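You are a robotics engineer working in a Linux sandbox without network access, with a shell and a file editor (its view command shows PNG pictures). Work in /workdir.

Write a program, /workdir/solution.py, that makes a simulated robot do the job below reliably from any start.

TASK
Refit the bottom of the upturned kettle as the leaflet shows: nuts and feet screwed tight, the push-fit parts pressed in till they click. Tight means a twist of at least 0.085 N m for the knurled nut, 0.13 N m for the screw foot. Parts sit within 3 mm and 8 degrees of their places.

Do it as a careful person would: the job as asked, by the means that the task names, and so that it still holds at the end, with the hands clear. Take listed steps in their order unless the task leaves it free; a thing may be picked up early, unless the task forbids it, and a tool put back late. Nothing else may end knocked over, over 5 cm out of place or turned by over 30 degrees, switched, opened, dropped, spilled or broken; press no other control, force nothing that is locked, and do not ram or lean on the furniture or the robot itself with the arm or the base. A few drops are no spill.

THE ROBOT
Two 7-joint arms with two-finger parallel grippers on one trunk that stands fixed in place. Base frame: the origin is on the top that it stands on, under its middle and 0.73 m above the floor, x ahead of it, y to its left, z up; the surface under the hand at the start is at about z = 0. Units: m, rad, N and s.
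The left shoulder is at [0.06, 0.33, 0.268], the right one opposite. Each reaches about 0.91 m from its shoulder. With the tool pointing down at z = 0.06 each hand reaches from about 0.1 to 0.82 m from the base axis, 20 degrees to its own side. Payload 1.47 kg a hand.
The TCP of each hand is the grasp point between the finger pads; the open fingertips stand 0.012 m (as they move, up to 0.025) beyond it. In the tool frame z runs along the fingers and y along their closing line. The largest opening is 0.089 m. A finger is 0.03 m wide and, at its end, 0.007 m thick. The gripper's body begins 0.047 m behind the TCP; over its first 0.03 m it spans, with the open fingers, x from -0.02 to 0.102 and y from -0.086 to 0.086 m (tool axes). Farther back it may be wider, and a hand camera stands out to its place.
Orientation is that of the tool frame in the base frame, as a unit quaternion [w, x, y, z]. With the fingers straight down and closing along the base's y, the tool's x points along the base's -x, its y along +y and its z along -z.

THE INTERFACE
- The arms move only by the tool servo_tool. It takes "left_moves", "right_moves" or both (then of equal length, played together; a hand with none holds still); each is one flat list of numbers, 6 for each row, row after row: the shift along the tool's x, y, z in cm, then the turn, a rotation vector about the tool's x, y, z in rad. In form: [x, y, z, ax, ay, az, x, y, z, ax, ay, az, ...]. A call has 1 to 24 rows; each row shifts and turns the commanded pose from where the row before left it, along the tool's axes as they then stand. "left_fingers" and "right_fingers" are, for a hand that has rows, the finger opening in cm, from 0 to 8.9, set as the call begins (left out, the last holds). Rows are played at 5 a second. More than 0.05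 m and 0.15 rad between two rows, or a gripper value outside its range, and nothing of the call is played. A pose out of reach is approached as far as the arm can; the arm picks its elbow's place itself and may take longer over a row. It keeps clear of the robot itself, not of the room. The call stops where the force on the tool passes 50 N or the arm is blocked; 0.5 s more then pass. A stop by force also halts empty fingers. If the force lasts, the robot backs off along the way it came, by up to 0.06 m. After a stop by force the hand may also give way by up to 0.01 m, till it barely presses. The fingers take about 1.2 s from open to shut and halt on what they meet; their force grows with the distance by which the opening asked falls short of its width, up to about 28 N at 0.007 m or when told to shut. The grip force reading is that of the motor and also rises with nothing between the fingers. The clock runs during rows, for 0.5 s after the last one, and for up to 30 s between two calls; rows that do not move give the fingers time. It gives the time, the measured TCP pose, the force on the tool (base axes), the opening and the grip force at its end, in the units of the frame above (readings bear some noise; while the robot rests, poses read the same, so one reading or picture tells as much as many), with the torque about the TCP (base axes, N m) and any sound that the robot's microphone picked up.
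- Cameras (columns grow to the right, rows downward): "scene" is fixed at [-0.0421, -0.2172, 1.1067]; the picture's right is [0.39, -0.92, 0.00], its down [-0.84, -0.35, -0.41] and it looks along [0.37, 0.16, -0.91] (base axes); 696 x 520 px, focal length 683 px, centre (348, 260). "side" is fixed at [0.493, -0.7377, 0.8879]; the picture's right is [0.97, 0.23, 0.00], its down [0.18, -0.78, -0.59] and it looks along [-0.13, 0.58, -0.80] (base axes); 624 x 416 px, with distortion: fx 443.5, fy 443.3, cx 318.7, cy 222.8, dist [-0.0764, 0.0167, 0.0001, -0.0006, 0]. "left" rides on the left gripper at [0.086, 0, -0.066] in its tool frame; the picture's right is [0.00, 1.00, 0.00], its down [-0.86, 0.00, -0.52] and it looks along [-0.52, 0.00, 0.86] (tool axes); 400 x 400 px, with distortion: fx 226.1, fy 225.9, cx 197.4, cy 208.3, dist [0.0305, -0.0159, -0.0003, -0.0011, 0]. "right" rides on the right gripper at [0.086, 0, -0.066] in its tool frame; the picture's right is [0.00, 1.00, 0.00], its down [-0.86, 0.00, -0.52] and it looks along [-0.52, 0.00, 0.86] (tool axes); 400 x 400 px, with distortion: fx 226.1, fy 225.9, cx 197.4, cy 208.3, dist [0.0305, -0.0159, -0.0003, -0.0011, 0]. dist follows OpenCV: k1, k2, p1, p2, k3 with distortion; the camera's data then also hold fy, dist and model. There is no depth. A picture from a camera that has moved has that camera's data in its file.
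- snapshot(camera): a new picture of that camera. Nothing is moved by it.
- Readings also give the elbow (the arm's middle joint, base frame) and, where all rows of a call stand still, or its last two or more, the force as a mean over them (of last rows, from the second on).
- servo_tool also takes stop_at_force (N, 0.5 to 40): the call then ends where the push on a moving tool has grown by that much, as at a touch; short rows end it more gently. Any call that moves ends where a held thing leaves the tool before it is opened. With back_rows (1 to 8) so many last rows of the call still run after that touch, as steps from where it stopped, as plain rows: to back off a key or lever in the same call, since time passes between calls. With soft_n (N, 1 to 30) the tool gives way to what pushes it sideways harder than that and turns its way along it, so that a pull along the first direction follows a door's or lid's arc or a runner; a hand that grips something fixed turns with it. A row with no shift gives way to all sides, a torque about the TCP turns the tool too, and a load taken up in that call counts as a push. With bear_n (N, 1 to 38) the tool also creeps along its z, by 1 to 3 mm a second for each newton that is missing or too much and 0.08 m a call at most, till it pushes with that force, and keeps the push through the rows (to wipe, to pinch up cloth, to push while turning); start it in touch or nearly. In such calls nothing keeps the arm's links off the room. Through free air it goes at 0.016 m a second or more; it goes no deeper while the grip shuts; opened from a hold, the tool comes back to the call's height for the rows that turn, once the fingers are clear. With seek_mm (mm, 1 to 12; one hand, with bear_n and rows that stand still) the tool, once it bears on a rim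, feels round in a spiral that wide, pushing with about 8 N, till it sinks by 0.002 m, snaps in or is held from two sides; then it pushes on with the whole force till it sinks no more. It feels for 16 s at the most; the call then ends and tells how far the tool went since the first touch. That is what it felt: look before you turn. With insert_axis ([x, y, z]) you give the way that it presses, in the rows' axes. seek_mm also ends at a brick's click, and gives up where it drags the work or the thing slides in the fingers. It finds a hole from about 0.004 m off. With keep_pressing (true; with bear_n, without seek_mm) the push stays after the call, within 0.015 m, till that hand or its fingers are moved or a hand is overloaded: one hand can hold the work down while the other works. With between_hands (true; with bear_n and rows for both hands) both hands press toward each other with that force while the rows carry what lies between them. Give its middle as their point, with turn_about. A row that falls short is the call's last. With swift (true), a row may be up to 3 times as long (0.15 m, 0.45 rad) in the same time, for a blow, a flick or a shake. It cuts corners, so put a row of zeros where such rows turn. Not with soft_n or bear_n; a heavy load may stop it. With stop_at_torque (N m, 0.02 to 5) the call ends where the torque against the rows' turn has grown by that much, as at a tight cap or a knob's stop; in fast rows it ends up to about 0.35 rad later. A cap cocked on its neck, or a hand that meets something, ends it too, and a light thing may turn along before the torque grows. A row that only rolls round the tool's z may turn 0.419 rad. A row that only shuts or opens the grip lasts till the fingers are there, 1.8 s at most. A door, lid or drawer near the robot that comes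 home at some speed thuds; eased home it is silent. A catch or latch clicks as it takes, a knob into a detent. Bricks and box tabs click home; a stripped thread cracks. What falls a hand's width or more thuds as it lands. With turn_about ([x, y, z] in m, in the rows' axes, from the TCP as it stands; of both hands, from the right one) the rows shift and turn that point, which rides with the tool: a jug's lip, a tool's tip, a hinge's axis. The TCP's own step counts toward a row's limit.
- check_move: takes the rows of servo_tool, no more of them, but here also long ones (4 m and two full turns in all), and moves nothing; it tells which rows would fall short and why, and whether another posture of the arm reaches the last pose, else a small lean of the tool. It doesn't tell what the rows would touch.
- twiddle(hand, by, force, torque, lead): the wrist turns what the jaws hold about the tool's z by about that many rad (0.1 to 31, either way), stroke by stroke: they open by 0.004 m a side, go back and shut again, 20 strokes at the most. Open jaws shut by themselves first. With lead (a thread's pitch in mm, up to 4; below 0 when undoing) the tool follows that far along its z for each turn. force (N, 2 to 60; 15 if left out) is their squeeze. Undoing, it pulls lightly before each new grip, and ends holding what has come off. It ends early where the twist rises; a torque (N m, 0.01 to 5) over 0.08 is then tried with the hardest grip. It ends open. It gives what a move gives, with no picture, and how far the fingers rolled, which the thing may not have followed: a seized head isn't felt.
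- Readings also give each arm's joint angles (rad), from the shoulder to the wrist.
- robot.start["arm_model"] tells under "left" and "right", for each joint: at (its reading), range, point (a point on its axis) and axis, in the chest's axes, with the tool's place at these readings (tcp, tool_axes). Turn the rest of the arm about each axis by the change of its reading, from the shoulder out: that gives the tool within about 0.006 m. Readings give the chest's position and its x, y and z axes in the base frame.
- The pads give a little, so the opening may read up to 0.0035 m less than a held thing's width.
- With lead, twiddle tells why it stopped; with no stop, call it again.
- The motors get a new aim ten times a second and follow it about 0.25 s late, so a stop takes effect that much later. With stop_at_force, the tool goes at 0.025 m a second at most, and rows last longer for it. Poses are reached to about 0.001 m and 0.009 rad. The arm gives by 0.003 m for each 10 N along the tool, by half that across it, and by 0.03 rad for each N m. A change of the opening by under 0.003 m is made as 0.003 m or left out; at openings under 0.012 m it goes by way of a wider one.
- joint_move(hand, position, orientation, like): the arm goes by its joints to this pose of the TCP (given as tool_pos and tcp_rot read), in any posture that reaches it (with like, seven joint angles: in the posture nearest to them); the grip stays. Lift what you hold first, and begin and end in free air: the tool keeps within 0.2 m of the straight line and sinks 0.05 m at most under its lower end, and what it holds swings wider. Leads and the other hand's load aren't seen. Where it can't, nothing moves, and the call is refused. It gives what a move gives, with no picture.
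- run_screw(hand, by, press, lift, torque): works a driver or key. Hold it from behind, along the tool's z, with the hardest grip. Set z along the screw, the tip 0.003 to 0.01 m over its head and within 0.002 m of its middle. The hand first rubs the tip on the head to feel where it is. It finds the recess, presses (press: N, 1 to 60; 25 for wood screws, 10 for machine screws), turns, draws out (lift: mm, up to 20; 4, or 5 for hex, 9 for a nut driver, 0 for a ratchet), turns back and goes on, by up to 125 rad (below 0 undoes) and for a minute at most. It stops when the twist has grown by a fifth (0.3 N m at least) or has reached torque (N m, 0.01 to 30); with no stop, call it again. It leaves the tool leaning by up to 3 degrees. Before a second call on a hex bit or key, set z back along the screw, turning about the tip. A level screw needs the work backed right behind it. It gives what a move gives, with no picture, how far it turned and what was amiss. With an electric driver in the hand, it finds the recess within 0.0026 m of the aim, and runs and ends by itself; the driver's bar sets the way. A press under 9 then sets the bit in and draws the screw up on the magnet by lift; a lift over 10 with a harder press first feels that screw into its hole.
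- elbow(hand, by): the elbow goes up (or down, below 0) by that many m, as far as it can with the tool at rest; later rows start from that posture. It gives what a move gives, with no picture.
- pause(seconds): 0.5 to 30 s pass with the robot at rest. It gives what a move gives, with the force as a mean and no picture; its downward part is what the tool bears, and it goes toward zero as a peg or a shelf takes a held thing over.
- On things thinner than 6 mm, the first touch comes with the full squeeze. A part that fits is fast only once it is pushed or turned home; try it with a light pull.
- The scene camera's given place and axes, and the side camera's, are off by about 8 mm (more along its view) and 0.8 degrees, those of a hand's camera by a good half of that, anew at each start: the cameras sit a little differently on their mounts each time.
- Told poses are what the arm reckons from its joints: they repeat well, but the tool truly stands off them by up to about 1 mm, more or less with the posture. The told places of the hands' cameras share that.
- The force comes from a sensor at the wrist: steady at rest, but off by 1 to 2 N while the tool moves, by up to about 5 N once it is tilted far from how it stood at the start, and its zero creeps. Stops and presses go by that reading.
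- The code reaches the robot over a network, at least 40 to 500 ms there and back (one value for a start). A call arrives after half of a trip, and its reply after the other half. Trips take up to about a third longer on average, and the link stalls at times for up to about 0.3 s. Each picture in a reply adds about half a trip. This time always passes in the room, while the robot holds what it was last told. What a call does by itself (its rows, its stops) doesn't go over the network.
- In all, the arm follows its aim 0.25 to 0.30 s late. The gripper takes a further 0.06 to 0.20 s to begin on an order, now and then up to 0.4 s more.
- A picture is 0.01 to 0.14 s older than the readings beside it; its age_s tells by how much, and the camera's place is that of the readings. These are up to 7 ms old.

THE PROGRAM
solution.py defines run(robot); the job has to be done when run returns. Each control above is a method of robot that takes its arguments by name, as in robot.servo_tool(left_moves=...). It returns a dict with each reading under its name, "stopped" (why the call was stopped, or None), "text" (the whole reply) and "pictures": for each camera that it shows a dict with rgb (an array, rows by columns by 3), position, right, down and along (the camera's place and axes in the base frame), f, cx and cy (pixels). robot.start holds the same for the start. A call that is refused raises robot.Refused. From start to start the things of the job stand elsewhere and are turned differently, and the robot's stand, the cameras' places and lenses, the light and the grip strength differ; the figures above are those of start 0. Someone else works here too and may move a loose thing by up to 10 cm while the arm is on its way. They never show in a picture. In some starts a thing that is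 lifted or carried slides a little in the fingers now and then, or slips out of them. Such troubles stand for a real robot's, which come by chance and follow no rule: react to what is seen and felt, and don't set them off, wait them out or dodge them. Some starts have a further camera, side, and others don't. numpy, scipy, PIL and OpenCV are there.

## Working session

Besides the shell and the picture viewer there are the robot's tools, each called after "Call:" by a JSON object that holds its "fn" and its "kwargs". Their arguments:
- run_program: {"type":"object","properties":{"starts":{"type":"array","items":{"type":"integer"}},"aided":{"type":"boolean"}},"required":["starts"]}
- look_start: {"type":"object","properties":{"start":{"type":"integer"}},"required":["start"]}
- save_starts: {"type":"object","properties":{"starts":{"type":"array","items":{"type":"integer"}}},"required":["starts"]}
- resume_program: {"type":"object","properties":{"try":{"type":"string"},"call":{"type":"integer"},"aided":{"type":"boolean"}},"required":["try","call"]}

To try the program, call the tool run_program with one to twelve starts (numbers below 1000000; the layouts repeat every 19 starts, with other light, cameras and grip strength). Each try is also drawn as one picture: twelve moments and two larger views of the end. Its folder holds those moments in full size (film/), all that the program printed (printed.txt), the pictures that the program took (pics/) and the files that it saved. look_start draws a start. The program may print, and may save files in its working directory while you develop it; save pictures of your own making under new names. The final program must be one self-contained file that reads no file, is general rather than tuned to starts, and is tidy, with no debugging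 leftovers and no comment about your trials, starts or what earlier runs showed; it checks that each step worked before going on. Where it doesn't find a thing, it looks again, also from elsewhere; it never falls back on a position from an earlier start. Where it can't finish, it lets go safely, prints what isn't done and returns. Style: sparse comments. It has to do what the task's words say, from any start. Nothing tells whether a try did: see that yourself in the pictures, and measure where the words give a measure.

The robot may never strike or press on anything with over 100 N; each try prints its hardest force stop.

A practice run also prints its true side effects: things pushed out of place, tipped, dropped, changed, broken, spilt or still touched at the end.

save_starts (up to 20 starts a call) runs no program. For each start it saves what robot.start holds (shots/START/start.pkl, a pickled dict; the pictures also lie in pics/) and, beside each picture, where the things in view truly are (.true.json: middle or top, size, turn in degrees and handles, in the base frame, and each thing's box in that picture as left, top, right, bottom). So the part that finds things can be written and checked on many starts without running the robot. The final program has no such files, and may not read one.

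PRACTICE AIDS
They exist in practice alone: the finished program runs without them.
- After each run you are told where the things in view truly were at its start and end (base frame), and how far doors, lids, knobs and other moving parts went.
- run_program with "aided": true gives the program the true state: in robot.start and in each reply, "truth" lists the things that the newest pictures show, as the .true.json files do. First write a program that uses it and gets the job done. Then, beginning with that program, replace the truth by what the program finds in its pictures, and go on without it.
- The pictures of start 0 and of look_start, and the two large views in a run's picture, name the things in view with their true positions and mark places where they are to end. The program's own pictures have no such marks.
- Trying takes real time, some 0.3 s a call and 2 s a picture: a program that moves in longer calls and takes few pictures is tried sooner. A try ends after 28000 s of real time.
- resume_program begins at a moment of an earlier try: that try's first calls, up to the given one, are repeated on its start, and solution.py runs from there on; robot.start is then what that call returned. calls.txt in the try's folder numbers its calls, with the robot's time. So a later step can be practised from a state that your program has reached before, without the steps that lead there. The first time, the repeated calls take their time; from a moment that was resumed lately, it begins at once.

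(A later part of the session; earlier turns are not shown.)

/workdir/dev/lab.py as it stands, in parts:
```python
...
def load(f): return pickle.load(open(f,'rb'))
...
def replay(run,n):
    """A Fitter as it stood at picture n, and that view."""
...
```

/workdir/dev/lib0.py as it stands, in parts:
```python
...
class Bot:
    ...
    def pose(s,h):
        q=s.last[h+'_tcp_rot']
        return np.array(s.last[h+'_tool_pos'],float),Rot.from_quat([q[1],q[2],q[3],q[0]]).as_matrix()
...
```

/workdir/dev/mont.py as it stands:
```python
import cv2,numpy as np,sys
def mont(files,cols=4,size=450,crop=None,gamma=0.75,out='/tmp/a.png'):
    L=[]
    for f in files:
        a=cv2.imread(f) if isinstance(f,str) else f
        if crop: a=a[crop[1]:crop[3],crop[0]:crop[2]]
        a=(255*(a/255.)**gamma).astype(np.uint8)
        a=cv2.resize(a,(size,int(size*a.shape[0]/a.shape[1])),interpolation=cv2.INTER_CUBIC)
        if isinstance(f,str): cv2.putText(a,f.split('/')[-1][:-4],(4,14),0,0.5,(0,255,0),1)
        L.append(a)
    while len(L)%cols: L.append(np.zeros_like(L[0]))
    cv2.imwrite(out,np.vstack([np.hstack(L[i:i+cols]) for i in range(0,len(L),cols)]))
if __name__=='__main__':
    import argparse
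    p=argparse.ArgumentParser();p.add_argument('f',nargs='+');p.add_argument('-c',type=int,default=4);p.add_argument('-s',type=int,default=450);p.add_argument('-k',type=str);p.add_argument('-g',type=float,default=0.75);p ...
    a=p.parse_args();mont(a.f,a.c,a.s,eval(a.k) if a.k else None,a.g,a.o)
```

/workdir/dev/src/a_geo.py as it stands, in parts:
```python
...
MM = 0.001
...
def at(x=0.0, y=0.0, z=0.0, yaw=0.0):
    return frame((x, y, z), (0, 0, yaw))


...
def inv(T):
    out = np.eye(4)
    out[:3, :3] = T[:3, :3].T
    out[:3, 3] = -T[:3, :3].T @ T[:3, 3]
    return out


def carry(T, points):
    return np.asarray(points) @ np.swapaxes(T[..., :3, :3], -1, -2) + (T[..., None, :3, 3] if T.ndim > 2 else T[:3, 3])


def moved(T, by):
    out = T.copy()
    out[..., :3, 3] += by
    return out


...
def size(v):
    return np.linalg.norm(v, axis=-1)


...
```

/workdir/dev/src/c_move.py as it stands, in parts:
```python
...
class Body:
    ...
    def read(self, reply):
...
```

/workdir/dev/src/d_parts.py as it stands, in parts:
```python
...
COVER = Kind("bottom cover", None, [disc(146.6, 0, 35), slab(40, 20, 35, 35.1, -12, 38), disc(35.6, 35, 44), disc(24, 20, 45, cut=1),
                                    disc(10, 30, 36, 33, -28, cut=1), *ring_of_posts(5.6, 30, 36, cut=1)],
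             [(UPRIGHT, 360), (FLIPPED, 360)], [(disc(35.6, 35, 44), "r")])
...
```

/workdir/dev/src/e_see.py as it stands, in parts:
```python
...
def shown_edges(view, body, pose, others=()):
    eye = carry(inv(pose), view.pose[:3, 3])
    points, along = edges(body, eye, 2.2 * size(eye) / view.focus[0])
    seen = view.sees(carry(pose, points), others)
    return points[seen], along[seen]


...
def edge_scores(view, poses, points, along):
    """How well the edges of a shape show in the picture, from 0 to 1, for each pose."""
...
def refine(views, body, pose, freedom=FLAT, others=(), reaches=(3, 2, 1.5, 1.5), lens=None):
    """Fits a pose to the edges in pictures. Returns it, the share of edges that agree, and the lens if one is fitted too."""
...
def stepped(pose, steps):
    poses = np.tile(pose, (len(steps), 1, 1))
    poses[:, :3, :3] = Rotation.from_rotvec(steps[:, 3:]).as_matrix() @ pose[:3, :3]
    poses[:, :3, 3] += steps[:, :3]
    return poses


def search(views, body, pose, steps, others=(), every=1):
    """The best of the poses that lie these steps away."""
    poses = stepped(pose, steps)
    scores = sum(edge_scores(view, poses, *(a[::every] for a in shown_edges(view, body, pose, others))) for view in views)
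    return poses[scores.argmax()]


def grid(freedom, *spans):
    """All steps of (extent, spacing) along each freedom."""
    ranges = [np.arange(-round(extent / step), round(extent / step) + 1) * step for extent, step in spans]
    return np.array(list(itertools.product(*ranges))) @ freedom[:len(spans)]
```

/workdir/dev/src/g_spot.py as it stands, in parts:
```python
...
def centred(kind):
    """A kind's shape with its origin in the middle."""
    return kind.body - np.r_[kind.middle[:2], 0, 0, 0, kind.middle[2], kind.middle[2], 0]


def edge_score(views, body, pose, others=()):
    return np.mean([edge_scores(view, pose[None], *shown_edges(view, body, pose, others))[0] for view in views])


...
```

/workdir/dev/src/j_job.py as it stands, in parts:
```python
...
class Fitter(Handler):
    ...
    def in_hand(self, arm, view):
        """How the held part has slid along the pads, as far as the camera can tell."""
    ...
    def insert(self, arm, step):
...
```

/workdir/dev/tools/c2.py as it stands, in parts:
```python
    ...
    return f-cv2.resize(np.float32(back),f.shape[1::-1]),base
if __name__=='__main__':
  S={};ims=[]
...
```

```bash
cd /workdir && cat dev/lab.py | head -60; cat > /tmp/s1.py <<'E'
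import glob,pickle,sys,numpy as np
sys.path.insert(0,'/workdir'); import solution as S
from scipy.spatial.transform import Rotation
KN={k.name:k for k in S.KINDS+[S.COVER]}
rows=[]
for r in sorted(sum([glob.glob('/workdir/runs/'+g) for g in ('040_*','041_*','055_*','058_*','061_*')],[])):
    for f in sorted(glob.glob(r+'/v*.pkl')):
        p=pickle.load(open(f,'rb')); h=p['scene']['held']
        if not h or not p['truth']: continue
        st=p['state']; a=p['hand']; w,x,y,z=st[a+'_tcp_rot']; T=S.at(*st[a+'_tool_pos']); T[:3,:3]=Rotation.from_quat([x,y,z,w]).as_matrix()
        mid=S.carry(T@h[1],KN[h[0]].middle)
        c=[t for t in p['truth'] if t['name']==h[0] and 'centre' in t]
        if not c: continue
        t=min(c,key=lambda t:S.size(t['centre']-mid)); d=(t['centre']-mid)@T[:3,:3]*1000
        if S.size(d)>30: continue
        over=S.size((mid-p['scene']['kettle'][:3,3])[:2])<0.11 and mid[2]>0.15
        rows.append((r[14:],int(f[-7:-4]),h[0],over,d,t['tilt'],t['yaw'],np.array(t['centre'])))
pickle.dump(rows,open('/tmp/held.pkl','wb'))
print(len(rows))
import collections
by=collections.defaultdict(list)
for r in rows:
    if r[3]: by[r[2]].append(r)
for k,v in by.items():
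    D=np.array([r[4] for r in v]); m=np.median(D,0); print(k,len(v),m.round(1),np.percentile(np.abs(D-m),90,axis=0).round(1))
    seen=None
    for r in v:
        if np.abs(r[4]-m).max()>1.9 or r[5]>4:
            if seen!=(r[0],r[1]-1): print('    ',r[0],r[1],(r[4]-m).round(1),r[5])
            seen=(r[0],r[1])
E
python3 /tmp/s1.py; cp /tmp/s1.py dev/tools
```

```text
import os;os.environ.setdefault('OMP_NUM_THREADS','1');os.environ.setdefault('OPENBLAS_NUM_THREADS','1')
import glob,pickle,time,sys,json
for _f in sorted(glob.glob('/workdir/dev/src/*.py')): exec(compile(open(_f).read(),_f,'exec'))
sys.path.insert(0,'/workdir/dev')
from mont import mont
def load(f): return pickle.load(open(f,'rb'))
CAL0=dict(zip(('left','right'),load('/workdir/dev/cal0.pkl')))
class Snap: pass
def state(p):
    st=p['state'];h=min(('left','right'),key=lambda h:size(np.array(st[h+'_tool_pos'])-p['position']));a=Snap();w,x,y,z=st[h+'_tcp_rot']
    a.name=h;a.pose=at(*st[h+'_tool_pos']);a.pose[:3,:3]=Rotation.from_quat([x,y,z,w]).as_matrix();a.opening=min(st[h+'_gripper_width'],.0889);return a
def view0(f,cal=CAL0):
    p=load(f);a=state(p);v=View(p,cal[a.name],hand_solids(a));v.arm=a;return v
def draw(v,items,zoom=3,crop=None,centre=None):
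    im=cv2.resize(np.uint8(v.rgb[:,:,::-1]),None,fx=zoom,fy=zoom,interpolation=cv2.INTER_CUBIC);allp=[]
    for k,(pose,body) in enumerate(items):
        uv=v.project(carry(pose,shown_edges(v,body,pose,[o for j,o in enumerate(items) if j!=k])[0]));allp.append(uv)
        for u in uv: cv2.circle(im,tuple(int(a*16) for a in (u+.5)*zoom-.5),13,[(0,255,0),(0,255,255),(255,0,255)][k%3],-1,cv2.LINE_AA,4)
    if crop:
        if centre is None: centre=(allp[0].min(0)+allp[0].max(0))/2 if len(allp[0]) else (200,200)
        c=np.clip(centre,crop/2,400-crop/2).astype(int)-crop//2; im=im[c[1]*zoom:(c[1]+crop)*zoom,c[0]*zoom:(c[0]+crop)*zoom]
    return im
KET=at(0.40485,-0.12038,0.1547,-np.pi/2)
def show(T): return f'{(T[:3,3]*1000).round(2)} yaw {heading(T)/DEG:.2f}'
STARTS=list(range(19))+[19,22,27,1008,5003]
def sviews(i):
    s=load(f'/workdir/shots/{i}/start.pkl');out=[]
    for h in('left','right'):
        p=dict(s['pictures'][h]);p['state']=s;a=state(p);v=View(p,screens=hand_solids(a));v.arm=a;out.append(v)
    return out
def rview(run,n,lens=None):
    p=load(f'/workdir/runs/{run}/v{n:03d}.pkl');h=p['hand'];st=p['state']
    class R: pass
    r=R();r.start=dict(st);r.start['arm_model']=ARM_MODEL(run)
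    b=Scene(r);arm=b.arms[h=='right'];arm.lens=p['lens'] if lens is None else lens[h]
    v=b.view(arm,p);v.truth=p['truth'];v.body=b;return v
def ARM_MODEL(run):
    return load('/workdir/shots/0/start.pkl')['arm_model']
RUNS=[f'032_start{i}' for i in (3,4,5,7,8,10,12,14,15,16,17,18)]
def scene_of(run): return load(f'/workdir/runs/{run}/scene.pkl')
def nviews(run): return len(glob.glob(f'/workdir/runs/{run}/v*.pkl'))
def sv(run,n,sc=None):
    sc=sc or scene_of(run);v=rview(run,n,sc['lens']);b=v.body
    b.kettle,b.leaflet,b.walls,b.room=sc['kettle'],sc['leaflet'],sc['walls'],sc['room'];return v
def note(*a): print(*a) if os.environ.get('V') else None
def called(*a): pass
def keep(*a): pass
KN={k.name:k for k in KINDS+[COVER]}
np.set_printoptions(precision=3,suppress=True,linewidth=170)
def replay(run,n):
    """A Fitter as it stood at picture n, and that view."""
    p=load(f'/workdir/runs/{run}/v{n:03d}.pkl');sc=p['scene']
    class R: pass
    r=R();r.start=dict(p['state']);r.start['arm_model']=ARM_MODEL(run)
    f=f'/workdir/runs/{run}/model.pkl'
    if os.path.exists(f): r.start['arm_model']=load(f)
    b=Fitter(r);b.kettle,b.leaflet,b.walls,b.room,b.bare=sc['kettle'],sc['leaflet'],sc['walls'],sc['room'],sc['bare']
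    b.fitted=STEPS[:sc['fitted']];b.loose=[Thing(KN[k],T,t) for k,T,t in sc['loose']]
    for a,q in zip(b.arms,sc['parking']): a.lens=sc['lens'][a.name];a.parking=q
    arm=b.arms[p['hand']=='right']
3587
ceramic spacer 212 [-0.1 -0.  -0.2] [1.  0.8 0.7]
     041_start100 79 [ 2.  -2.  -0.6] 180
     041_start100 92 [-0.5 -2.4  0.3] 0
     055_start115 15 [ 0.1 -1.9 -0.2] 0
     061_start150 21 [-2.1 -0.5 -0.1] 0
thermal cut-out 112 [-0.4  0.   0. ] [0.9 0.7 1.4]
     040_start79 39 [ 0.  -0.8  2. ] 0
     041_start100 100 [ 0.5  3.  -0.5] 0
     041_start109 342 [-0.6 -0.5 -1.7] 93
     061_start144 25 [-0.  -0.6  2.3] 0
     061_start145 23 [-0.4 -0.   2.5] 0
     061_start150 26 [-0.1  0.3  3.1] 2
blue link 106 [-0.1  0.1  0.1] [0.9 0.9 0.7]
     041_start100 110 [ 1.4  2.4 -0.4] 1
red link 106 [-0.1 -0.1  0. ] [1.1 0.8 0.7]
     041_start110 121 [-0.5  0.2  2.2] 0
     055_start124 47 [ 2.1  0.2 -0.4] 0
steam pipe 106 [-0.1 -0.1 -0.2] [0.9 0.8 0.6]
     041_start100 132 [ 2.3 -1.9  0.6] 178
pilot light 105 [-0.2 -0.  -0.9] [1.3 1.  0.7]
     040_start80 75 [-2.1  0.   0.3] 0
     041_start100 140 [ 2.1 -1.9 -0.6] 1
kettle control 108 [ 0.3 -0.   0. ] [1.1 0.8 0.7]
     041_start100 145 [ 2.8 -1.5  0.2] 0
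     041_start109 400 [-0.3 -0.5  3.8] 0
     061_start145 70 [ 0.  -0.   2.1] 0
knurled nut 200 [ 0.1 -0.  -0.3] [1.3 0.8 0.6]
     041_start100 150 [ 3.3 -0.4  0.2] 0
     041_start104 110 [-1.3 -1.3  0.4] 180
     041_start110 155 [-1.  1.  0.] 180
     055_start115 75 [-2.8  0.2  0.7] 0
     055_start124 77 [ 2.1 -1.1 -0. ] 0
     058_start132 85 [ 2.   0.7 -1.1] 0
coupler seal 100 [ 0.3  0.  -0.1] [0.9 0.6 2.5]
     040_start78 85 [ 0.3 -0.   2.9] 0
     055_start114 90 [-0.5  0.6  3.4] 1
     055_start120 82 [-0.1  0.1  4. ] 1
     055_start121 97 [0.3 0.4 2.5] 1
     058_start132 95 [-0.9 -0.5  2.8] 1
     061_start145 89 [-0.1  0.   2. ] 0
     061_start152 84 [-0.5 -0.3  1.9] 1
     061_start155 95 [ 0.  -0.   2.7] 0
switch arm 104 [-0.1  0.   0. ] [1.1 0.9 1.8]
     040_start79 131 [-0.3 -0.2  3.5] 4
     041_start100 178 [-0.6 -3.  -0.1] 0
     041_start110 183 [0.9 0.8 2. ] 3
     055_start116 91 [0.6 0.1 3.2] 4
     055_start122 127 [ 0.  -0.9  2.8] 4
bottom cover 51 [-0.2 -0.1 -0.3] [0.9 0.9 0.7]
     040_start84 119 [-0.2  0.1  4.4] 0
     040_start92 104 [0.3 0.4 3.2] 0
     061_start152 100 [ 0.4 -0.6  5.8] 1
screw foot 248 [-0.1 -0.   0. ] [1.1 0.7 0.6]
     040_start80 130 [ 0.2 -0.3 -0.3] 180
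     040_start80 154 [ 1.1 -0.3 -1.8] 90
     040_start80 159 [ 2.1 -0.3 -1.3] 90
     041_start107 171 [ 3.   0.4 -1.2] 90
     055_start121 121 [ 0.3 -0.1 -2. ] 1
     058_start135 109 [-2.2 -0.5  0. ] 0
switch paddle 96 [-0.5 -0.1 -0.2] [1.1 0.8 0.7]
     041_start100 207 [ 0.4 -2.6  0.3] 0
     041_start96 453 [ 2.3 -0.3 -4.1] 90
     041_start96 458 [-0.4 -0.3 -4.2] 90
vent cap 20 [-0.3  0.1  0.2] [0.7 0.7 1.2]
     061_start138 131 [0.4 0.4 1.9] 1
```

```bash
cd /workdir && sed -n 1,253p dev/src/e_see.py; sed -n 60,70p dev/lab.py
```

```text
# ---------------------------------------------------------------- matching shapes to pictures

def hand_solids(arm):
    gap, tip = arm.opening / 2 / MM, fingertip(arm.opening) / MM
    prisms = []
    for s in (-1, 1):
        prisms += [slab(31, 7.5, tip - 14, tip, 0, s * (gap + 3.8)), slab(32, 15, tip - 42, tip - 11, 0, s * (gap + 7.6)),
                   slab(36, 34, -50, tip - 32, 0, s * (gap + 19)), slab(40, 50, -75, -25, 0, s * (gap + 25))]
    return [(arm.pose, shape(*prisms, slab(76, 100, -60, -47)))]


class View:
    """A picture with its camera; lens corrects the told place of the camera."""

    def __init__(self, picture, lens=np.eye(4), screens=()):
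        self.told = at(*picture["position"])
        self.told[:3, :3] = Rotation.from_matrix(np.array([picture["right"], picture["down"], picture["along"]]).T).as_matrix()
        self.pose = self.told @ lens
        self.focus = np.array([picture["f"], picture.get("fy", picture["f"])])
        self.centre = np.array([picture["cx"], picture["cy"]])
        self.dist = np.array(picture.get("dist", np.zeros(5)), float)
        self.screens = list(screens)
        self.rgb = picture["rgb"].astype(np.float32)
        self.limits = np.array(self.rgb.shape[1::-1])
        self.soft = cv2.GaussianBlur(np.sqrt(self.rgb + 12) * 20, (0, 0), 0.7)
        self.slopes = np.dstack([cv2.Sobel(self.soft, cv2.CV_32F, 1 - k, k, scale=1 / 8) for k in (0, 1)])

    def pixels(self, local):
        z = np.maximum(local[..., 2], 1e-3)
        x, y = local[..., 0] / z, local[..., 1] / z
        k1, k2, p1, p2, k3 = self.dist
        r = np.minimum(x * x + y * y, 2.0)
        g = 1 + r * (k1 + r * (k2 + r * k3))
        return np.stack([x * g + 2 * p1 * x * y + p2 * (r + 2 * x * x), y * g + p1 * (r + 2 * y * y) + 2 * p2 * x * y], -1) * self.focus + self.centre

    def project(self, points):
        return self.pixels(carry(inv(self.pose), points))

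    def holds(self, pixels, border=4):
        return ((pixels > border) & (pixels < self.limits - 1 - border)).all(-1)

    def rays(self, pixels):
        K = np.array([[self.focus[0], 0, self.centre[0]], [0, self.focus[1], self.centre[1]], [0, 0, 1]])
        flat = cv2.undistortPoints(np.array(pixels, float).reshape(-1, 1, 2), K, self.dist)[:, 0]
        rays = np.c_[flat, np.ones(len(flat))] @ self.pose[:3, :3].T
        return rays / size(rays)[:, None]

    def on_level(self, pixels, z):
        rays = self.rays(pixels)
        return self.pose[:3, 3] + rays * (z - self.pose[2, 3]) / np.minimum(rays[:, 2:], -0.05)

    def shadow(self, solids, margin=0):
        """The pixels that solids cover."""
        mask = np.zeros(self.rgb.shape[:2], np.uint8)
        for pose, body in solids:
            back = inv(self.pose) @ pose
            for prism in body[body[:, 7] == 0]:
                rim = outline(prism, min(max(prism[2:4]) / 4, 0.02))[0]
                heights = np.linspace(*prism[5:7], 2 + int((prism[6] - prism[5]) / 0.02))
                local = carry(back, np.vstack([np.c_[rim, np.full(len(rim), z)] for z in heights]))
                local = local[local[:, 2] > 0.3 * size(local)]
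                if len(local) > 2:
                    cv2.fillConvexPoly(mask, cv2.convexHull(np.int32(16 * self.pixels(local))), 1, shift=4)
        return cv2.dilate(mask, np.ones((2 * margin + 1,) * 2, np.uint8)) > 0

    def sees(self, points, solids=()):
        eye = self.pose[:3, 3]
        seen = self.holds(self.project(points))
        for pose, body in [*self.screens, *solids]:
            back = inv(pose)
            seen[seen] = ~blocked(body, carry(back, points[seen]), carry(back, eye))
        return seen


def blocked(body, points, eye):
    """Whether a shape stands between points and the eye."""
    way = eye - points
    way /= size(way)[:, None]
    low, high = bounds(body)
    with np.errstate(divide="ignore", invalid="ignore"):
        a, b = (low - points) / way, (high - points) / way
    t, end = np.maximum(np.minimum(a, b).max(1), 0.7 * MM), np.maximum(a, b).min(1)
    hit = np.zeros(len(points), bool)
    for _ in range(40):
        live = np.flatnonzero((t < end) & ~hit)
        if not len(live):
            break
        d = depth(body, points[live] + way[live] * t[live, None])
        hit[live] = d < -0.05 * MM
        t[live] += np.maximum(d, 0.7 * MM)
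    return hit


def sample(image, pixels, how=cv2.INTER_LINEAR):
    flat = pixels.reshape(-1, 2).astype(np.float32)
    count = len(flat)
    grid = np.resize(flat, (count // 1000 + 1, min(count + 1, 1000), 2)) if count else np.zeros((1, 1, 2), np.float32)
    out = cv2.remap(image, grid, None, how, borderMode=cv2.BORDER_REPLICATE)
    return out.reshape((-1,) + image.shape[2:])[:count].reshape(pixels.shape[:-1] + image.shape[2:])


def outline(prism, spacing):
    x, y, hx, hy, r = prism[:5]
    points, normals = [], []
    for i, corner in enumerate(np.array([(1, 1), (-1, 1), (-1, -1), (1, -1)]) * (hx - r, hy - r)):
        count = max(int(round(r * np.pi / 2 / spacing)), 3 if hx == hy == r else 0)
        angle = (i + (np.arange(count) + 0.5) / max(count, 1)) * np.pi / 2
        out = np.c_[np.cos(angle), np.sin(angle)]
        side = np.round([np.cos((i + 1) * np.pi / 2), np.sin((i + 1) * np.pi / 2)])
        run = corner * (2 * np.abs(side) - 2)
        count = int(np.ceil(size(run) / spacing))
        points += [corner + out * r, corner + side * r + run * ((np.arange(count) + 0.5) / max(count, 1))[:, None]]
        normals += [out, np.tile(side, (count, 1))]
    return np.vstack(points) + (x, y), np.vstack(normals)


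def edges(body, eye, spacing):
    """Points and directions of the rims and flanks of a shape that show from the eye."""
    points, along = [], []
    for prism in body:
        x, y, hx, hy, r, z0, z1, cut = prism
        step = spacing * (1 + min(hx, hy) / 0.04)
        rim, out = outline(prism, step)
        for z in {z0, z1, *([h for h in body[body[:, 7] == 0, 5:7].ravel() if z0 < h < z1] if cut else [])}:
            points.append(np.c_[rim, np.full(len(rim), z)])
            along.append(np.c_[-out[:, 1], out[:, 0], np.zeros(len(rim))])
        corners = np.array([(x + a * (hx - r), y + b * (hy - r)) for a in (-1, 1) for b in (-1, 1)]) - eye[:2]
        if cut or size(corners).min() <= r:
            continue
        middle = np.arctan2(y - eye[1], x - eye[0])
        angle, half = wrap(np.arctan2(corners[:, 1], corners[:, 0]) - middle), np.arcsin(r / size(corners))
        heights = np.arange(z0 + step / 2, z1, step)
        for s in (-1, 1):
            j = np.argmax(s * angle + half)
            a = middle + angle[j] + s * half[j]
            flank = eye[:2] + size(corners[j]) * np.cos(half[j]) * np.array([np.cos(a), np.sin(a)])
            points.append(np.c_[np.tile(flank, (len(heights), 1)), heights])
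            along.append(np.tile(UP, (len(heights), 1)))
    points, along = np.vstack(points), np.vstack(along)
    keep = np.abs(depth(body, points)) < 0.06 * MM
    keep[keep] = ~blocked(body, points[keep], eye)
    return points[keep], along[keep]


def shown_edges(view, body, pose, others=()):
    eye = carry(inv(pose), view.pose[:3, 3])
    points, along = edges(body, eye, 2.2 * size(eye) / view.focus[0])
    seen = view.sees(carry(pose, points), others)
    return points[seen], along[seen]


def across(view, pose, points, along):
    """Pixels of edge points and the directions across the edges there."""
    pixels = view.project(carry(pose, points))
    run = view.project(carry(pose, points + along * 1e-4)) - pixels
    return pixels, run[..., ::-1] * (1, -1) / (size(run)[..., None] + 1e-9)


def edge_scores(view, poses, points, along):
    """How well the edges of a shape show in the picture, from 0 to 1, for each pose."""
    if not len(points):
        return np.zeros(len(poses))
    if len(poses) * len(points) > 40000:
        return np.concatenate([edge_scores(view, half, points, along) for half in np.array_split(poses, 2)])
    pixels, normals = across(view, poses, points, along)
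    slopes = np.stack([sample(view.slopes[..., k:k + 3], pixels) for k in (0, 3)], -1)
    strong = size((slopes * normals[..., None, :]).sum(-1))
    wrong = size((slopes * normals[..., None, ::-1] * (1, -1)).sum(-1))
    net = np.maximum(strong - wrong, 0) * view.holds(pixels)
    return (net / (net + 8)).mean(-1)


def nearest_edges(view, pixels, normals, reach):
    steps = np.arange(-reach - 1, reach + 1.01, 0.5)
    line = pixels[:, None] + normals[:, None] * steps[:, None]
    side = normals[:, None, ::-1] * (1, -1)
    profile = sum(sample(view.soft, line + k * side, cv2.INTER_CUBIC) for k in (-1, 0, 1)) / 3
    slope, steps = size(profile[:, 2:] - profile[:, :-2]), steps[1:-1]
    peaks = slope[:, 1:-1] * ((slope[:, 1:-1] >= slope[:, 2:]) & (slope[:, 1:-1] >= slope[:, :-2]))
    i, j = np.arange(len(pixels)), (peaks * np.exp(-1.4 * (steps[1:-1] / reach) ** 2)).argmax(1) + 1
    a, b, c = slope[i, j - 1], slope[i, j], slope[i, j + 1]
    offset = steps[j] + 0.25 * np.clip((a - c) / np.minimum(a - 2 * b + c, -1e-6), -1, 1)
    return offset, np.clip((peaks[i, j - 1] - 2.5) / 18, 0, 1)


def nudged(pose, step):
    """Shifts a pose and turns it about its own origin, both along the base's axes."""
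    out = spin(*step[3:]) @ pose
    out[:3, 3] = pose[:3, 3] + step[:3]
    return out


FLAT = np.array([(1, 0, 0, 0, 0, 0), (0, 1, 0, 0, 0, 0), (0, 0, 0, 0, 0, 1)], float)


def refine(views, body, pose, freedom=FLAT, others=(), reaches=(3, 2, 1.5, 1.5), lens=None):
    """Fits a pose to the edges in pictures. Returns it, the share of edges that agree, and the lens if one is fitted too."""
    scale = np.where(size(freedom[:, :3]) > 0.5, 1e-4, 1e-4 / size(np.subtract(*bounds(body))) * 2)
    agree = 0.0
    for count, reach in enumerate(reaches):
        if count % 2 == 0:
            shown = [shown_edges(view, body, pose, others) for view in views]
        rows, errors, weights = [], [], []
        for view, (points, along) in zip(views, shown):
            pixels, normals = across(view, pose, points, along)
            offset, weight = nearest_edges(view, pixels, normals, reach)
            tried = [inv(view.pose) @ nudged(pose, step) for step in freedom * scale[:, None]]
            if lens is not None:
                tried += [inv(view.pose @ frame(step[:3], step[3:])) @ pose for step in LENS_STEPS]
            rows.append(((view.pixels(carry(np.array(tried), points)) - pixels) * normals).sum(-1).T)
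            errors.append(offset)
            weights.append(weight)
        J, error, weight = np.vstack(rows), np.concatenate(errors), np.concatenate(weights)
        if len(error) < 8:
            return pose, 0.0, lens
        step = np.zeros(J.shape[1])
        for width in (reach / 2, reach / 3, 0.5, 0.4):
            left = error - J @ step
            w = weight / (1 + (left / width) ** 2)
            step = np.linalg.solve(J.T @ (J * w[:, None]) + 2e-3 * np.eye(len(step)), J.T @ (w * error))
        agree = np.mean((np.abs(error - J @ step) < 0.8) * np.minimum(3 * weight, 1))
        pose = nudged(pose, (step[:len(scale)] * scale) @ freedom)
        if lens is not None:
            change = step[len(scale):] @ LENS_STEPS
            lens = lens @ frame(change[:3], change[3:])
            for view in views:
                view.pose = view.told @ lens
    return pose, agree, lens


LENS_STEPS = np.diag([1e-4] * 3 + [5e-4] * 3)


def stepped(pose, steps):
    poses = np.tile(pose, (len(steps), 1, 1))
    poses[:, :3, :3] = Rotation.from_rotvec(steps[:, 3:]).as_matrix() @ pose[:3, :3]
    poses[:, :3, 3] += steps[:, :3]
    return poses


def search(views, body, pose, steps, others=(), every=1):
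    """The best of the poses that lie these steps away."""
    poses = stepped(pose, steps)
    scores = sum(edge_scores(view, poses, *(a[::every] for a in shown_edges(view, body, pose, others))) for view in views)
    return poses[scores.argmax()]


def grid(freedom, *spans):
    """All steps of (extent, spacing) along each freedom."""
    ranges = [np.arange(-round(extent / step), round(extent / step) + 1) * step for extent, step in spans]
    return np.array(list(itertools.product(*ranges))) @ freedom[:len(spans)]
    arm=b.arms[p['hand']=='right']
    if sc['held']: t=Thing(KN[sc['held'][0]],sc['held'][1],1);t.width=sc['held'][2];arm.hold(t)
    v=b.view(arm,p);v.truth=p['truth'];return b,v
def tdesc(t): return f"{t.kind.name} {(t.middle*1000).round()} z{t.pose[2,:3].round(0)} {t.trust:.2f}"
```

```bash
cd /workdir && cat > /tmp/s2.py <<'E'
import sys; sys.path.insert(0,'/workdir/dev')
from lab import *
from multiprocessing import Pool
rows=[r for r in load('/tmp/held.pkl') if r[3] and r[5]<20 and not r[0].startswith('041_start100')]
def sag(arm,view):
    held=arm.held; body,pose=held.kind.body,arm.pose@held.pose
    free=np.c_[arm.pose[:3,:3].T,np.zeros((3,3))]
    sags=np.arange(-1,8.1,0.5)*MM
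    steps=grid(free,(0.001,0.0005),(0.001,0.0005))
    out=[]
    for s in sags:
        T=moved(pose,arm.pose[:3,2]*s)
        out.append(edge_scores(view,stepped(T,steps),*shown_edges(view,body,T)).reshape(5,5))
    return np.array(out)
def job(r):
    b,v=replay(r[0],r[1]); return sag(v.arm,v)
if __name__=='__main__':
    t=time.time()
    with Pool(2) as P: R=P.map(job,rows,8)
    pickle.dump((rows,R),open('/tmp/sag.pkl','wb')); print(time.time()-t)
E
python3 /tmp/s2.py; cat > /tmp/s3.py <<'E'
import pickle,numpy as np,collections,sys
rows,R=pickle.load(open('/tmp/sag.pkl','rb'))
sags=np.arange(-1,8.1,0.5)
by=collections.defaultdict(list)
for r,s in zip(rows,R): by[r[2]].append((r,s))
for k,v in by.items():
    m=np.median([r[4][2] for r,s in v])
    est=[];print(k,len(v))
    out=[]
    for r,s in v:
        p=s.max((1,2)); e=sags[p.argmax()]; gain=p.max()-p[:5].max(); tr=r[4][2]-m
        est.append((e,tr))
        if tr>1.7 or (e>1.6 and gain>0.02): out.append('%s/%d t%.1f e%.1f g%.2f s%.2f'%(r[0].replace('_start','-'),r[1],tr,e,gain,p.max()))
    est=np.array(est); print('   normal est pct',np.percentile(est[np.abs(est[:,1])<1.2,0],[0,5,50,95,100]))
    print('   ',len(out),' | '.join(out[:14]))
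E
python3 /tmp/s3.py
```

```text
209.36257767677307
ceramic spacer 208
   normal est pct [-1.  -1.  -0.5  1.   1.5]
    0 
thermal cut-out 108
   normal est pct [-1.  -1.   0.5  1.5  2. ]
    7 040-79/39 t2.0 e3.0 g0.02 s0.54 | 061-144/25 t2.3 e4.0 g0.04 s0.45 | 061-144/26 t2.1 e2.0 g0.00 s0.36 | 061-145/23 t2.5 e3.5 g0.02 s0.50 | 061-145/24 t3.4 e4.0 g0.04 s0.44 | 061-150/26 t3.1 e4.5 g0.04 s0.55 | 061-150/27 t3.5 e3.0 g0.02 s0.47
blue link 104
   normal est pct [-1.    -0.5    0.5    2.525  6.   ]
    4 040-85/38 t0.8 e2.5 g0.02 s0.44 | 041-107/86 t1.5 e2.5 g0.03 s0.40 | 041-107/87 t1.7 e2.5 g0.02 s0.38 | 041-96/349 t0.4 e4.0 g0.04 s0.37
red link 104
   normal est pct [-1.  -1.   0.5  2.   8. ]
    3 040-87/48 t-0.7 e8.0 g0.03 s0.36 | 041-110/121 t2.2 e2.0 g0.02 s0.42 | 058-128/52 t1.9 e1.5 g0.00 s0.49
steam pipe 104
   normal est pct [-1.   -1.    0.5   1.45  1.5 ]
    0 
pilot light 103
   normal est pct [-1.  -0.5  1.   2.   4. ]
    3 040-81/60 t-0.0 e2.0 g0.02 s0.46 | 055-121/75 t0.6 e3.0 g0.02 s0.36 | 055-125/65 t0.3 e2.0 g0.02 s0.50
kettle control 106
   normal est pct [-1.   -0.5   0.25  1.    1.5 ]
    4 041-109/400 t3.8 e4.0 g0.09 s0.53 | 041-109/401 t3.4 e4.0 g0.12 s0.50 | 061-145/70 t2.1 e2.5 g0.01 s0.46 | 061-145/71 t2.5 e4.0 g0.02 s0.43
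knurled nut 192
   normal est pct [-1. -1.  0.  1.  2.]
    0 
coupler seal 98
   normal est pct [-1.  -1.   0.   1.5  1.5]
    15 040-78/85 t2.9 e3.5 g0.02 s0.49 | 040-78/86 t3.0 e3.0 g0.01 s0.47 | 055-114/90 t3.4 e2.0 g0.02 s0.40 | 055-114/91 t3.3 e1.5 g0.00 s0.44 | 055-120/82 t4.0 e3.0 g0.06 s0.43 | 055-120/83 t2.9 e4.0 g0.04 s0.43 | 055-121/97 t2.5 e4.0 g0.02 s0.44 | 055-121/98 t2.5 e2.0 g0.01 s0.48 | 058-132/95 t2.8 e2.5 g0.00 s0.46 | 058-132/96 t2.5 e2.5 g0.01 s0.43 | 061-145/89 t2.0 e3.0 g0.00 s0.42 | 061-152/84 t1.9 e4.0 g0.02 s0.45 | 061-152/85 t2.3 e1.5 g0.00 s0.45 | 061-155/95 t2.7 e2.5 g0.01 s0.38
switch arm 102
   normal est pct [-1.  -1.   0.   1.5  2.5]
    13 040-79/131 t3.5 e4.5 g0.05 s0.51 | 040-79/132 t3.0 e4.5 g0.06 s0.59 | 040-92/98 t1.9 e2.5 g0.02 s0.48 | 040-92/99 t1.8 e3.0 g0.01 s0.50 | 041-110/183 t2.0 e2.5 g0.00 s0.40 | 041-110/184 t1.9 e0.0 g0.00 s0.55 | 055-116/91 t3.2 e0.0 g0.00 s0.51 | 055-116/92 t3.0 e-1.0 g0.00 s0.45 | 055-122/127 t2.8 e2.5 g0.01 s0.39 | 055-122/128 t3.0 e1.5 g0.01 s0.51 | 058-137/117 t1.9 e2.5 g0.05 s0.54 | 058-137/118 t1.8 e2.5 g0.04 s0.55 | 061-144/97 t0.8 e2.5 g0.03 s0.48
bottom cover 50
   normal est pct [-1.  -0.5  0.   0.5  1. ]
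    3 040-84/119 t4.4 e4.5 g0.22 s0.53 | 040-92/104 t3.2 e2.5 g0.11 s0.62 | 061-152/100 t5.8 e5.0 g0.26 s0.56
screw foot 236
   normal est pct [-1.  -1.   0.5  1.5  2. ]
    0 
switch paddle 90
   normal est pct [-1.  -1.   0.5  1.5  2.5]
    0 
vent cap 20
   normal est pct [-1. -1.  0.  2.  2.]
    2 061-138/131 t1.9 e3.0 g0.12 s0.42 | 061-138/132 t2.2 e2.0 g0.01 s0.41
```

```bash
cd /workdir && cat > /tmp/s4.py <<'E'
import sys; sys.path.insert(0,'/workdir/dev')
from lab import *
from multiprocessing import Pool
allr=load('/tmp/held.pkl')
jobs=[]
for i,r in enumerate(allr):
    if r[3] and r[5]<20 and not allr[i-1][3] and allr[i-1][:3]==(r[0],r[1]-1,r[2]) and r[2] not in('screw foot','knurled nut'):
        nxt=[allr[i+1]] if i+1<len(allr) and allr[i+1][:4]==(r[0],r[1]+1,r[2],True) else []
        jobs.append((allr[i-1],[r]+nxt))
SAGS=np.arange(-1.5,8.1,0.25)*MM
def job(j):
    ref,rs=j
    b,v=replay(ref[0],ref[1]); arm=v.arm; held=arm.held; body=held.kind.body
    free=np.c_[arm.pose[:3,:3].T,np.zeros((3,3))]
    seen=inv(arm.pose)@search([v],body,arm.pose@held.pose,grid(free,(0.002,0.00025),(0.0015,0.00025)))
    out=[]
    for r in rs:
        b,v=replay(r[0],r[1]); arm=v.arm
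        out.append([edge_score([v],body,arm.pose@at(z=s)@seen) for s in SAGS])
    return (seen-held.pose)[:3,3]/MM,np.array(out)
if __name__=='__main__':
    t=time.time()
    with Pool(2) as P: R=P.map(job,jobs,8)
    pickle.dump((jobs,R),open('/tmp/sag2.pkl','wb')); print(time.time()-t)
E
python3 /tmp/s4.py; cat > /tmp/s5.py <<'E'
import pickle,numpy as np,collections,sys
jobs,R=pickle.load(open('/tmp/sag2.pkl','rb'))
sags=np.arange(-1.5,8.1,0.25)
by=collections.defaultdict(list)
for j,s in zip(jobs,R): by[j[0][2]].append((j,s))
for k,v in by.items():
    est=[];print(k,len(v), 'xy',np.median([s[0] for j,s in v],0).round(1),np.std([s[0] for j,s in v],0).round(1))
    out=[]
    for (ref,rs),(xy,s) in v:
        p=s.sum(0); e=sags[p.argmax()]; tr=np.mean([r[4][2] for r in rs])-ref[4][2]; gain=(p.max()-p[:11].max())/len(s)
        est.append((e,tr))
        if tr>1.5 or e>1.4: out.append('%s/%d t%.1f e%s g%.2f'%(ref[0].replace('_start','-'),ref[1],tr,sags[s.argmax(1)].tolist(),gain))
    est=np.array(est); print('   normal est pct',np.percentile(est[np.abs(est[:,1])<1.1,0],[0,5,50,95,100]).round(1))
    print('   ',len(out),' | '.join(out[:14]))
E
python3 /tmp/s5.py
```

```text
301.7808916568756
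ceramic spacer 104 xy [-0.3  0.   0. ] [0.3 0.5 0. ]
   normal est pct [-1.5 -0.7  0.   0.8  1. ]
    0 
thermal cut-out 54 xy [-0.8  0.   0. ] [0.4 0.3 0. ]
   normal est pct [-0.8 -0.7  0.2  0.8  1.5]
    7 040-79/37 t1.5 e[0.25, 2.5] g0.04 | 058-128/29 t1.8 e[1.0, 1.5] g0.01 | 061-144/24 t2.7 e[4.0, 1.75] g0.05 | 061-145/22 t3.4 e[4.25, 4.25] g0.13 | 061-150/25 t3.8 e[4.0, 3.25] g0.15 | 061-152/26 t0.8 e[1.75, -0.5] g0.01 | 061-154/32 t2.1 e[2.0, 1.75] g0.06
blue link 52 xy [-0.5  0.   0. ] [0.4 0.5 0. ]
   normal est pct [-1.5 -1.   0.   0.9  1.2]
    2 041-107/85 t2.2 e[1.5, 0.75] g0.00 | 055-123/37 t1.8 e[0.75, 0.25] g0.00
red link 52 xy [-0.3  0.3  0. ] [0.6 0.5 0. ]
   normal est pct [-1.5 -1.2 -0.2  0.8  1. ]
    3 041-110/119 t1.6 e[0.0, 2.0] g0.02 | 058-128/50 t2.2 e[0.5, 1.0] g0.00 | 058-134/65 t2.1 e[2.25, 1.75] g0.06
steam pipe 51 xy [-0.2  0.   0. ] [0.4 0.4 0. ]
   normal est pct [-1.5 -0.8  0.   0.5  1.2]
    0 
pilot light 52 xy [-0.  0.  0.] [0.7 0.6 0. ]
   normal est pct [-1.5 -1.   0.   0.6  1. ]
    0 
kettle control 54 xy [-0.3  0.   0. ] [0.4 0.3 0. ]
   normal est pct [-0.8 -0.5  0.   0.5  0.8]
    2 041-109/399 t4.1 e[3.75, 4.0] g0.14 | 061-145/69 t2.8 e[2.5, 4.0] g0.08
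coupler seal 50 xy [-0.3  0.2  0. ] [0.4 0.9 0. ]
   normal est pct [-1.2 -1.  -0.2  0.7  1. ]
    8 040-78/84 t3.5 e[3.0, 2.25] g0.09 | 055-114/89 t3.9 e[2.5, 2.25] g0.09 | 055-120/81 t4.1 e[2.75, 3.5] g0.10 | 055-121/96 t3.1 e[2.75, 2.0] g0.05 | 058-132/94 t3.2 e[1.25, 1.75] g0.01 | 061-145/87 t2.3 e[0.75, 1.75] g0.00 | 061-152/83 t2.7 e[3.25, 2.25] g0.08 | 061-155/94 t3.2 e[2.5, 1.75] g0.03
switch arm 51 xy [-0.2  0.   0. ] [0.3 0.3 0. ]
   normal est pct [-0.8 -0.5  0.   0.5  1.2]
    7 040-79/130 t3.7 e[3.75, 4.0] g0.05 | 040-92/97 t2.4 e[1.75, 2.0] g0.03 | 041-110/182 t2.4 e[2.0, 1.0] g0.00 | 055-116/90 t3.6 e[0.75, 0.5] g0.00 | 055-122/126 t3.4 e[2.5, 2.25] g0.03 | 058-137/116 t2.3 e[2.25, 2.25] g0.07 | 061-144/96 t1.5 e[2.0, 2.0] g0.03
bottom cover 51 xy [0. 0. 0.] [0.3 0.3 0. ]
   normal est pct [-1.  -0.9  0.   0.8  1.2]
    3 040-84/118 t4.1 e[3.75] g0.18 | 040-92/103 t2.9 e[2.25] g0.10 | 061-152/99 t5.5 e[5.5] g0.27
switch paddle 46 xy [-0.2  0.   0. ] [0.5 0.5 0. ]
   normal est pct [-1.2 -0.9 -0.2  0.4  1. ]
    0 
vent cap 10 xy [0.1 0.1 0. ] [0.3 0.5 0. ]
   normal est pct [-0.2 -0.2  0.   0.4  0.5]
    1 061-138/130 t2.5 e[2.5, 1.75] g0.12
```

```bash
cd /workdir && cat > /tmp/s6.py <<'E'
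import sys; sys.path.insert(0,'/workdir/dev')
from lab import *
jobs,R=load('/tmp/sag2.pkl'); sags=np.arange(-1.5,8.1,0.25)
out=[]
for (ref,rs),(xy,s) in zip(jobs,R):
    if ref[2]!='bottom cover': continue
    e=sags[s[0].argmax()]
    b,v=replay(*rs[0][:2]); arm=v.arm; held=arm.held
    g,ag=b.in_hand(arm,v)
    body=centred(COVER); x,y,z=arm.pose[:3,:3].T
    free=np.array([np.r_[x,0,0,0],np.r_[0,0,0,y],np.r_[y,0,0,0],np.r_[0,0,0,z],np.r_[z,0,0,0]])
    pose=arm.pose@at(xy[0]*MM,xy[1]*MM,max(e,0)*MM)@held.pose@at(*COVER.middle)
    res=[]
    for fr in free,free[[0,2,3,4]]:
        p,a,_=refine([v],body,pose,fr,reaches=(2,1.5,1.5,1.2)); p=inv(arm.pose)@p@at(*-COVER.middle)
        res+=[*((p-held.pose)[:3,3]/MM)[[0,2]],a]
    out.append([rs[0][4][0],rs[0][4][2],xy[0],e,(g-held.pose)[0,3]/MM,ag,*res])
    if e>1.2 or abs(out[-1][4]-res[0])>0.6: print(ref[0],np.round(out[-1],2))
o=np.array(out); n=o[o[:,3]<1.3]; print(n.mean(0)); print(n.std(0)); print(np.corrcoef(n[:,[0,2,4,6,9]].T).round(2))
E
python3 /tmp/s6.py; grep -n "class Thing" -A32 dev/src/g_spot.py
```

```text
040_start84 [-0.43  4.1   0.    3.75  3.76  0.5  -0.75  3.95  0.76 -0.78  3.92  0.79]
040_start92 [ 0.09  2.9   0.75  2.25 -2.23  0.53  0.45  2.3   0.79  0.39  2.3   0.8 ]
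058_start129 [-0.83  0.31 -0.75  1.25 -0.6   0.81 -0.66  0.18  0.81 -0.56  0.15  0.81]
061_start152 [ 0.2   5.51 -0.25  5.5   5.29  0.45 -0.12  4.96  0.69 -0.01  4.84  0.69]
[-0.106 -0.322 -0.031 -0.068 -0.04   0.672  0.049 -0.369  0.729  0.097 -0.397  0.717]
[0.593 0.374 0.282 0.483 0.494 0.092 0.44  0.362 0.067 0.41  0.349 0.076]
[[1.   0.24 0.5  0.56 0.52]
 [0.24 1.   0.4  0.45 0.54]
 [0.5  0.4  1.   0.9  0.83]
 [0.56 0.45 0.9  1.   0.95]
 [0.52 0.54 0.83 0.95 1.  ]]
13:class Thing:
14-    def __init__(self, kind, pose, trust):
15-        self.kind, self.pose, self.trust = kind, pose, trust
16-        self.rivals, self.evidence, self.eyes = [], [], []
17-        self.propped = self.doubtful = self.measured = self.expected = False
18-        self.shifts = self.misses = 0
19-        self.width = None
20-
21-    @property
22-    def middle(self):
23-        return carry(self.pose, self.kind.middle)
24-
25-    @property
26-    def solid(self):
27-        return self.pose, self.kind.body
28-
29-    @property
30-    def weight(self):
31-        return self.trust * max(self.kind.extent) ** 0.4
32-
33-    @property
34-    def upright(self):
35-        return self.pose[2, 2] > 0.97
36-
37-    @property
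38-    def open_above(self):
39-        return self.kind is COVER and self.pose[2, 2] < 0
40-
41-    def filling(self):
42-        """Points that fill the thing."""
43-        low, high = bounds(self.kind.body)
44-        points = np.stack(np.meshgrid(*np.linspace(low, high, 11).T), -1).reshape(-1, 3)
45-        return carry(self.pose, points[depth(self.kind.body, points) < 0.2 * MM])
```

```bash
cd /workdir && for f in runs/040_start80 runs/041_start105 runs/046_start101; do grep -B4 -m1 "passed its limit" $f/calls_dev.txt | cut -c1-175; echo; done; python3 - <<'E'
import glob,re,numpy as np,collections
top=[];Z=[]
for f in glob.glob('/workdir/runs/0[56][158]_*/calls_dev.txt'):
    steps=[(int(l.split()[1]),l.split(None,3)[3].strip()) for l in open(f.replace('calls_dev','log')) if 'STEP' in l]
    best={}
    L=open(f).read().splitlines()
    for i,l in enumerate(L):
        F=np.array(re.search(r' F \[(.*?)\]',l)[1].split(),float); n=int(l.split()[1])
        s=([x for x in steps if x[0]<n] or [(0,'')])[-1][1]
        if ' pause ' in l and i+1<len(L) and 'stop_at_force' in L[i+1]: Z.append(F)
        if np.linalg.norm(F)>best.get(s,(0,))[0]: best[s]=(np.linalg.norm(F),f[14:26],n,s,F)
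    top+=best.values()
for t in sorted(top,key=lambda t:-t[0])[:12]: print(round(t[0],1),*t[1:])
Z=np.array(Z); print(np.percentile(Z,[0,1,50,99,99.8,100],axis=0).round(1))
E
```

```text
 2085.0 1217 servo l p [467.2 353.3  57.8] w 30.8 g 0.0 F [-0.4 -1.4  0.3] M [ 0.19 -0.08 -0.03] {'left_moves': 2} | None | None
 2086.8 1218 servo l p [469.1 351.7  33.3] w 30.8 g 0.0 F [-0.4 -1.3  0.3] M [ 0.18 -0.08 -0.04] {'stop_at_force': 5, 'left_moves': 5} | None | None
 2088.0 1219 servo l p [467.4 353.   32.6] w 30.8 g 0.1 F [-0.4 -1.4  0.3] M [ 0.19 -0.07 -0.06] {'left_moves': 2} | None | None
 2089.2 1220 servo l p [468.2 352.8  33. ] w 30.8 g 0.0 F [-0.4 -1.3  0.4] M [ 0.18 -0.07 -0.06] {'left_moves': 2} | None | None
 2091.1 1221 servo l p [469.7 354.4  35.9] w 0.0 g 22.9 F [ 1.4 -0.3  3.7] M [ 0.14 -0.09 -0.02] {'left_moves': 1, 'left_fingers': 0.0} | stopped in row 1 (left hand): the for

  271.8  134 pause l p [456.9 266.   81.4] w 34.0 g 0.2 F [ 0.1  0.6 -0.1] M [-0.1  -0.01 -0.03] {'seconds': 0.5} | None | None
  275.8  136 servo l p [456.3 266.3  56.1] w 34.0 g 0.0 F [ 0.1  0.7 -0.1] M [-0.09 -0.01 -0.03] {'left_moves': 2} | None | None
  277.6  137 servo l p [457.6 265.8  31.6] w 34.0 g 0.1 F [ 0.   0.7 -0.1] M [-0.11 -0.02 -0.03] {'stop_at_force': 5, 'left_moves': 5} | None | None
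  278.8  138 servo l p [456.4 266.3  31.6] w 34.0 g 0.1 F [ 0.   0.6 -0.2] M [-0.1  -0.02 -0.03] {'left_moves': 2} | None | None
  280.5  139 servo l p [456.7 266.6  32.6] w 22.1 g 27.6 F [-0.5  1.2  3.1] M [-0.07 -0.07 -0.02] {'left_moves': 1, 'left_fingers': 0.0} | stopped in row 1 (left hand): the fo

 1740.2   29 servo r p [454.3 -68.9 223.7] w 13.6 g 7.7 F [-6.4 -0.1 15.3] M [-0.29  0.07 -0.01] {'right_moves': 4} | None | None
 1741.2   30 servo r p [453.8 -69.6 223.7] w 14.1 g 6.9 F [-3.5  1.2  5.8] M [-0.14  0.01 -0.01] {'right_moves': 1} | None | None
 1742.2   31 servo r p [453.8 -69.8 223.8] w 14.1 g 7.1 F [-3.2  1.3  4.3] M [-0.15  0.03 -0.01] {'right_moves': 1} | None | None
 1743.2   32 servo r p [457.8 -70.3 228.2] w 13.6 g 7.4 F [-2.8  0.9  0.1] M [-0.13 -0.02 -0.02] {'right_moves': 1} | None | None
 1744.3   33 servo r p [458.  -69.9 230.9] w 22.1 g 2.3 F [-3.9  0.4  4.3] M [-0.18 -0.06 -0.04] {'right_moves': 1, 'right_fingers': 2.45} | stopped in row 1 (right hand): the

33.4 055_start120 1338 vent cap [-3.3 -3.9 33. ]
29.9 051_start101 73  [-5.8 -3.1 29.2]
29.5 061_start151 229 blue link [-5.3 -3.3 28.8]
29.2 055_start121 279 red link [-5.1 -3.1 28.6]
29.1 055_start120 266 red link [-6.5 -5.5 27.8]
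29.0 058_start129 221 blue link [-4.5  4.2 28.3]
28.7 061_start153 384 red link [-4.3  4.  28.1]
28.7 055_start125 283 red link [-6.5 -3.7 27.7]
28.4 058_start128 234 blue link [-2.6  4.9 27.9]
28.4 061_start153 299 blue link [-3.2  4.1 27.9]
28.3 055_start117 256 blue link [-3.6  3.9 27.8]
28.3 058_start127 286 red link [-3.4  4.5 27.7]
[[-2.7 -1.7 -2.1]
 [-1.1 -1.3 -1.4]
 [ 0.   0.   0. ]
 [ 1.4  1.2  1.4]
 [ 2.   2.2  1.6]
 [ 2.   2.5 14.7]]
```

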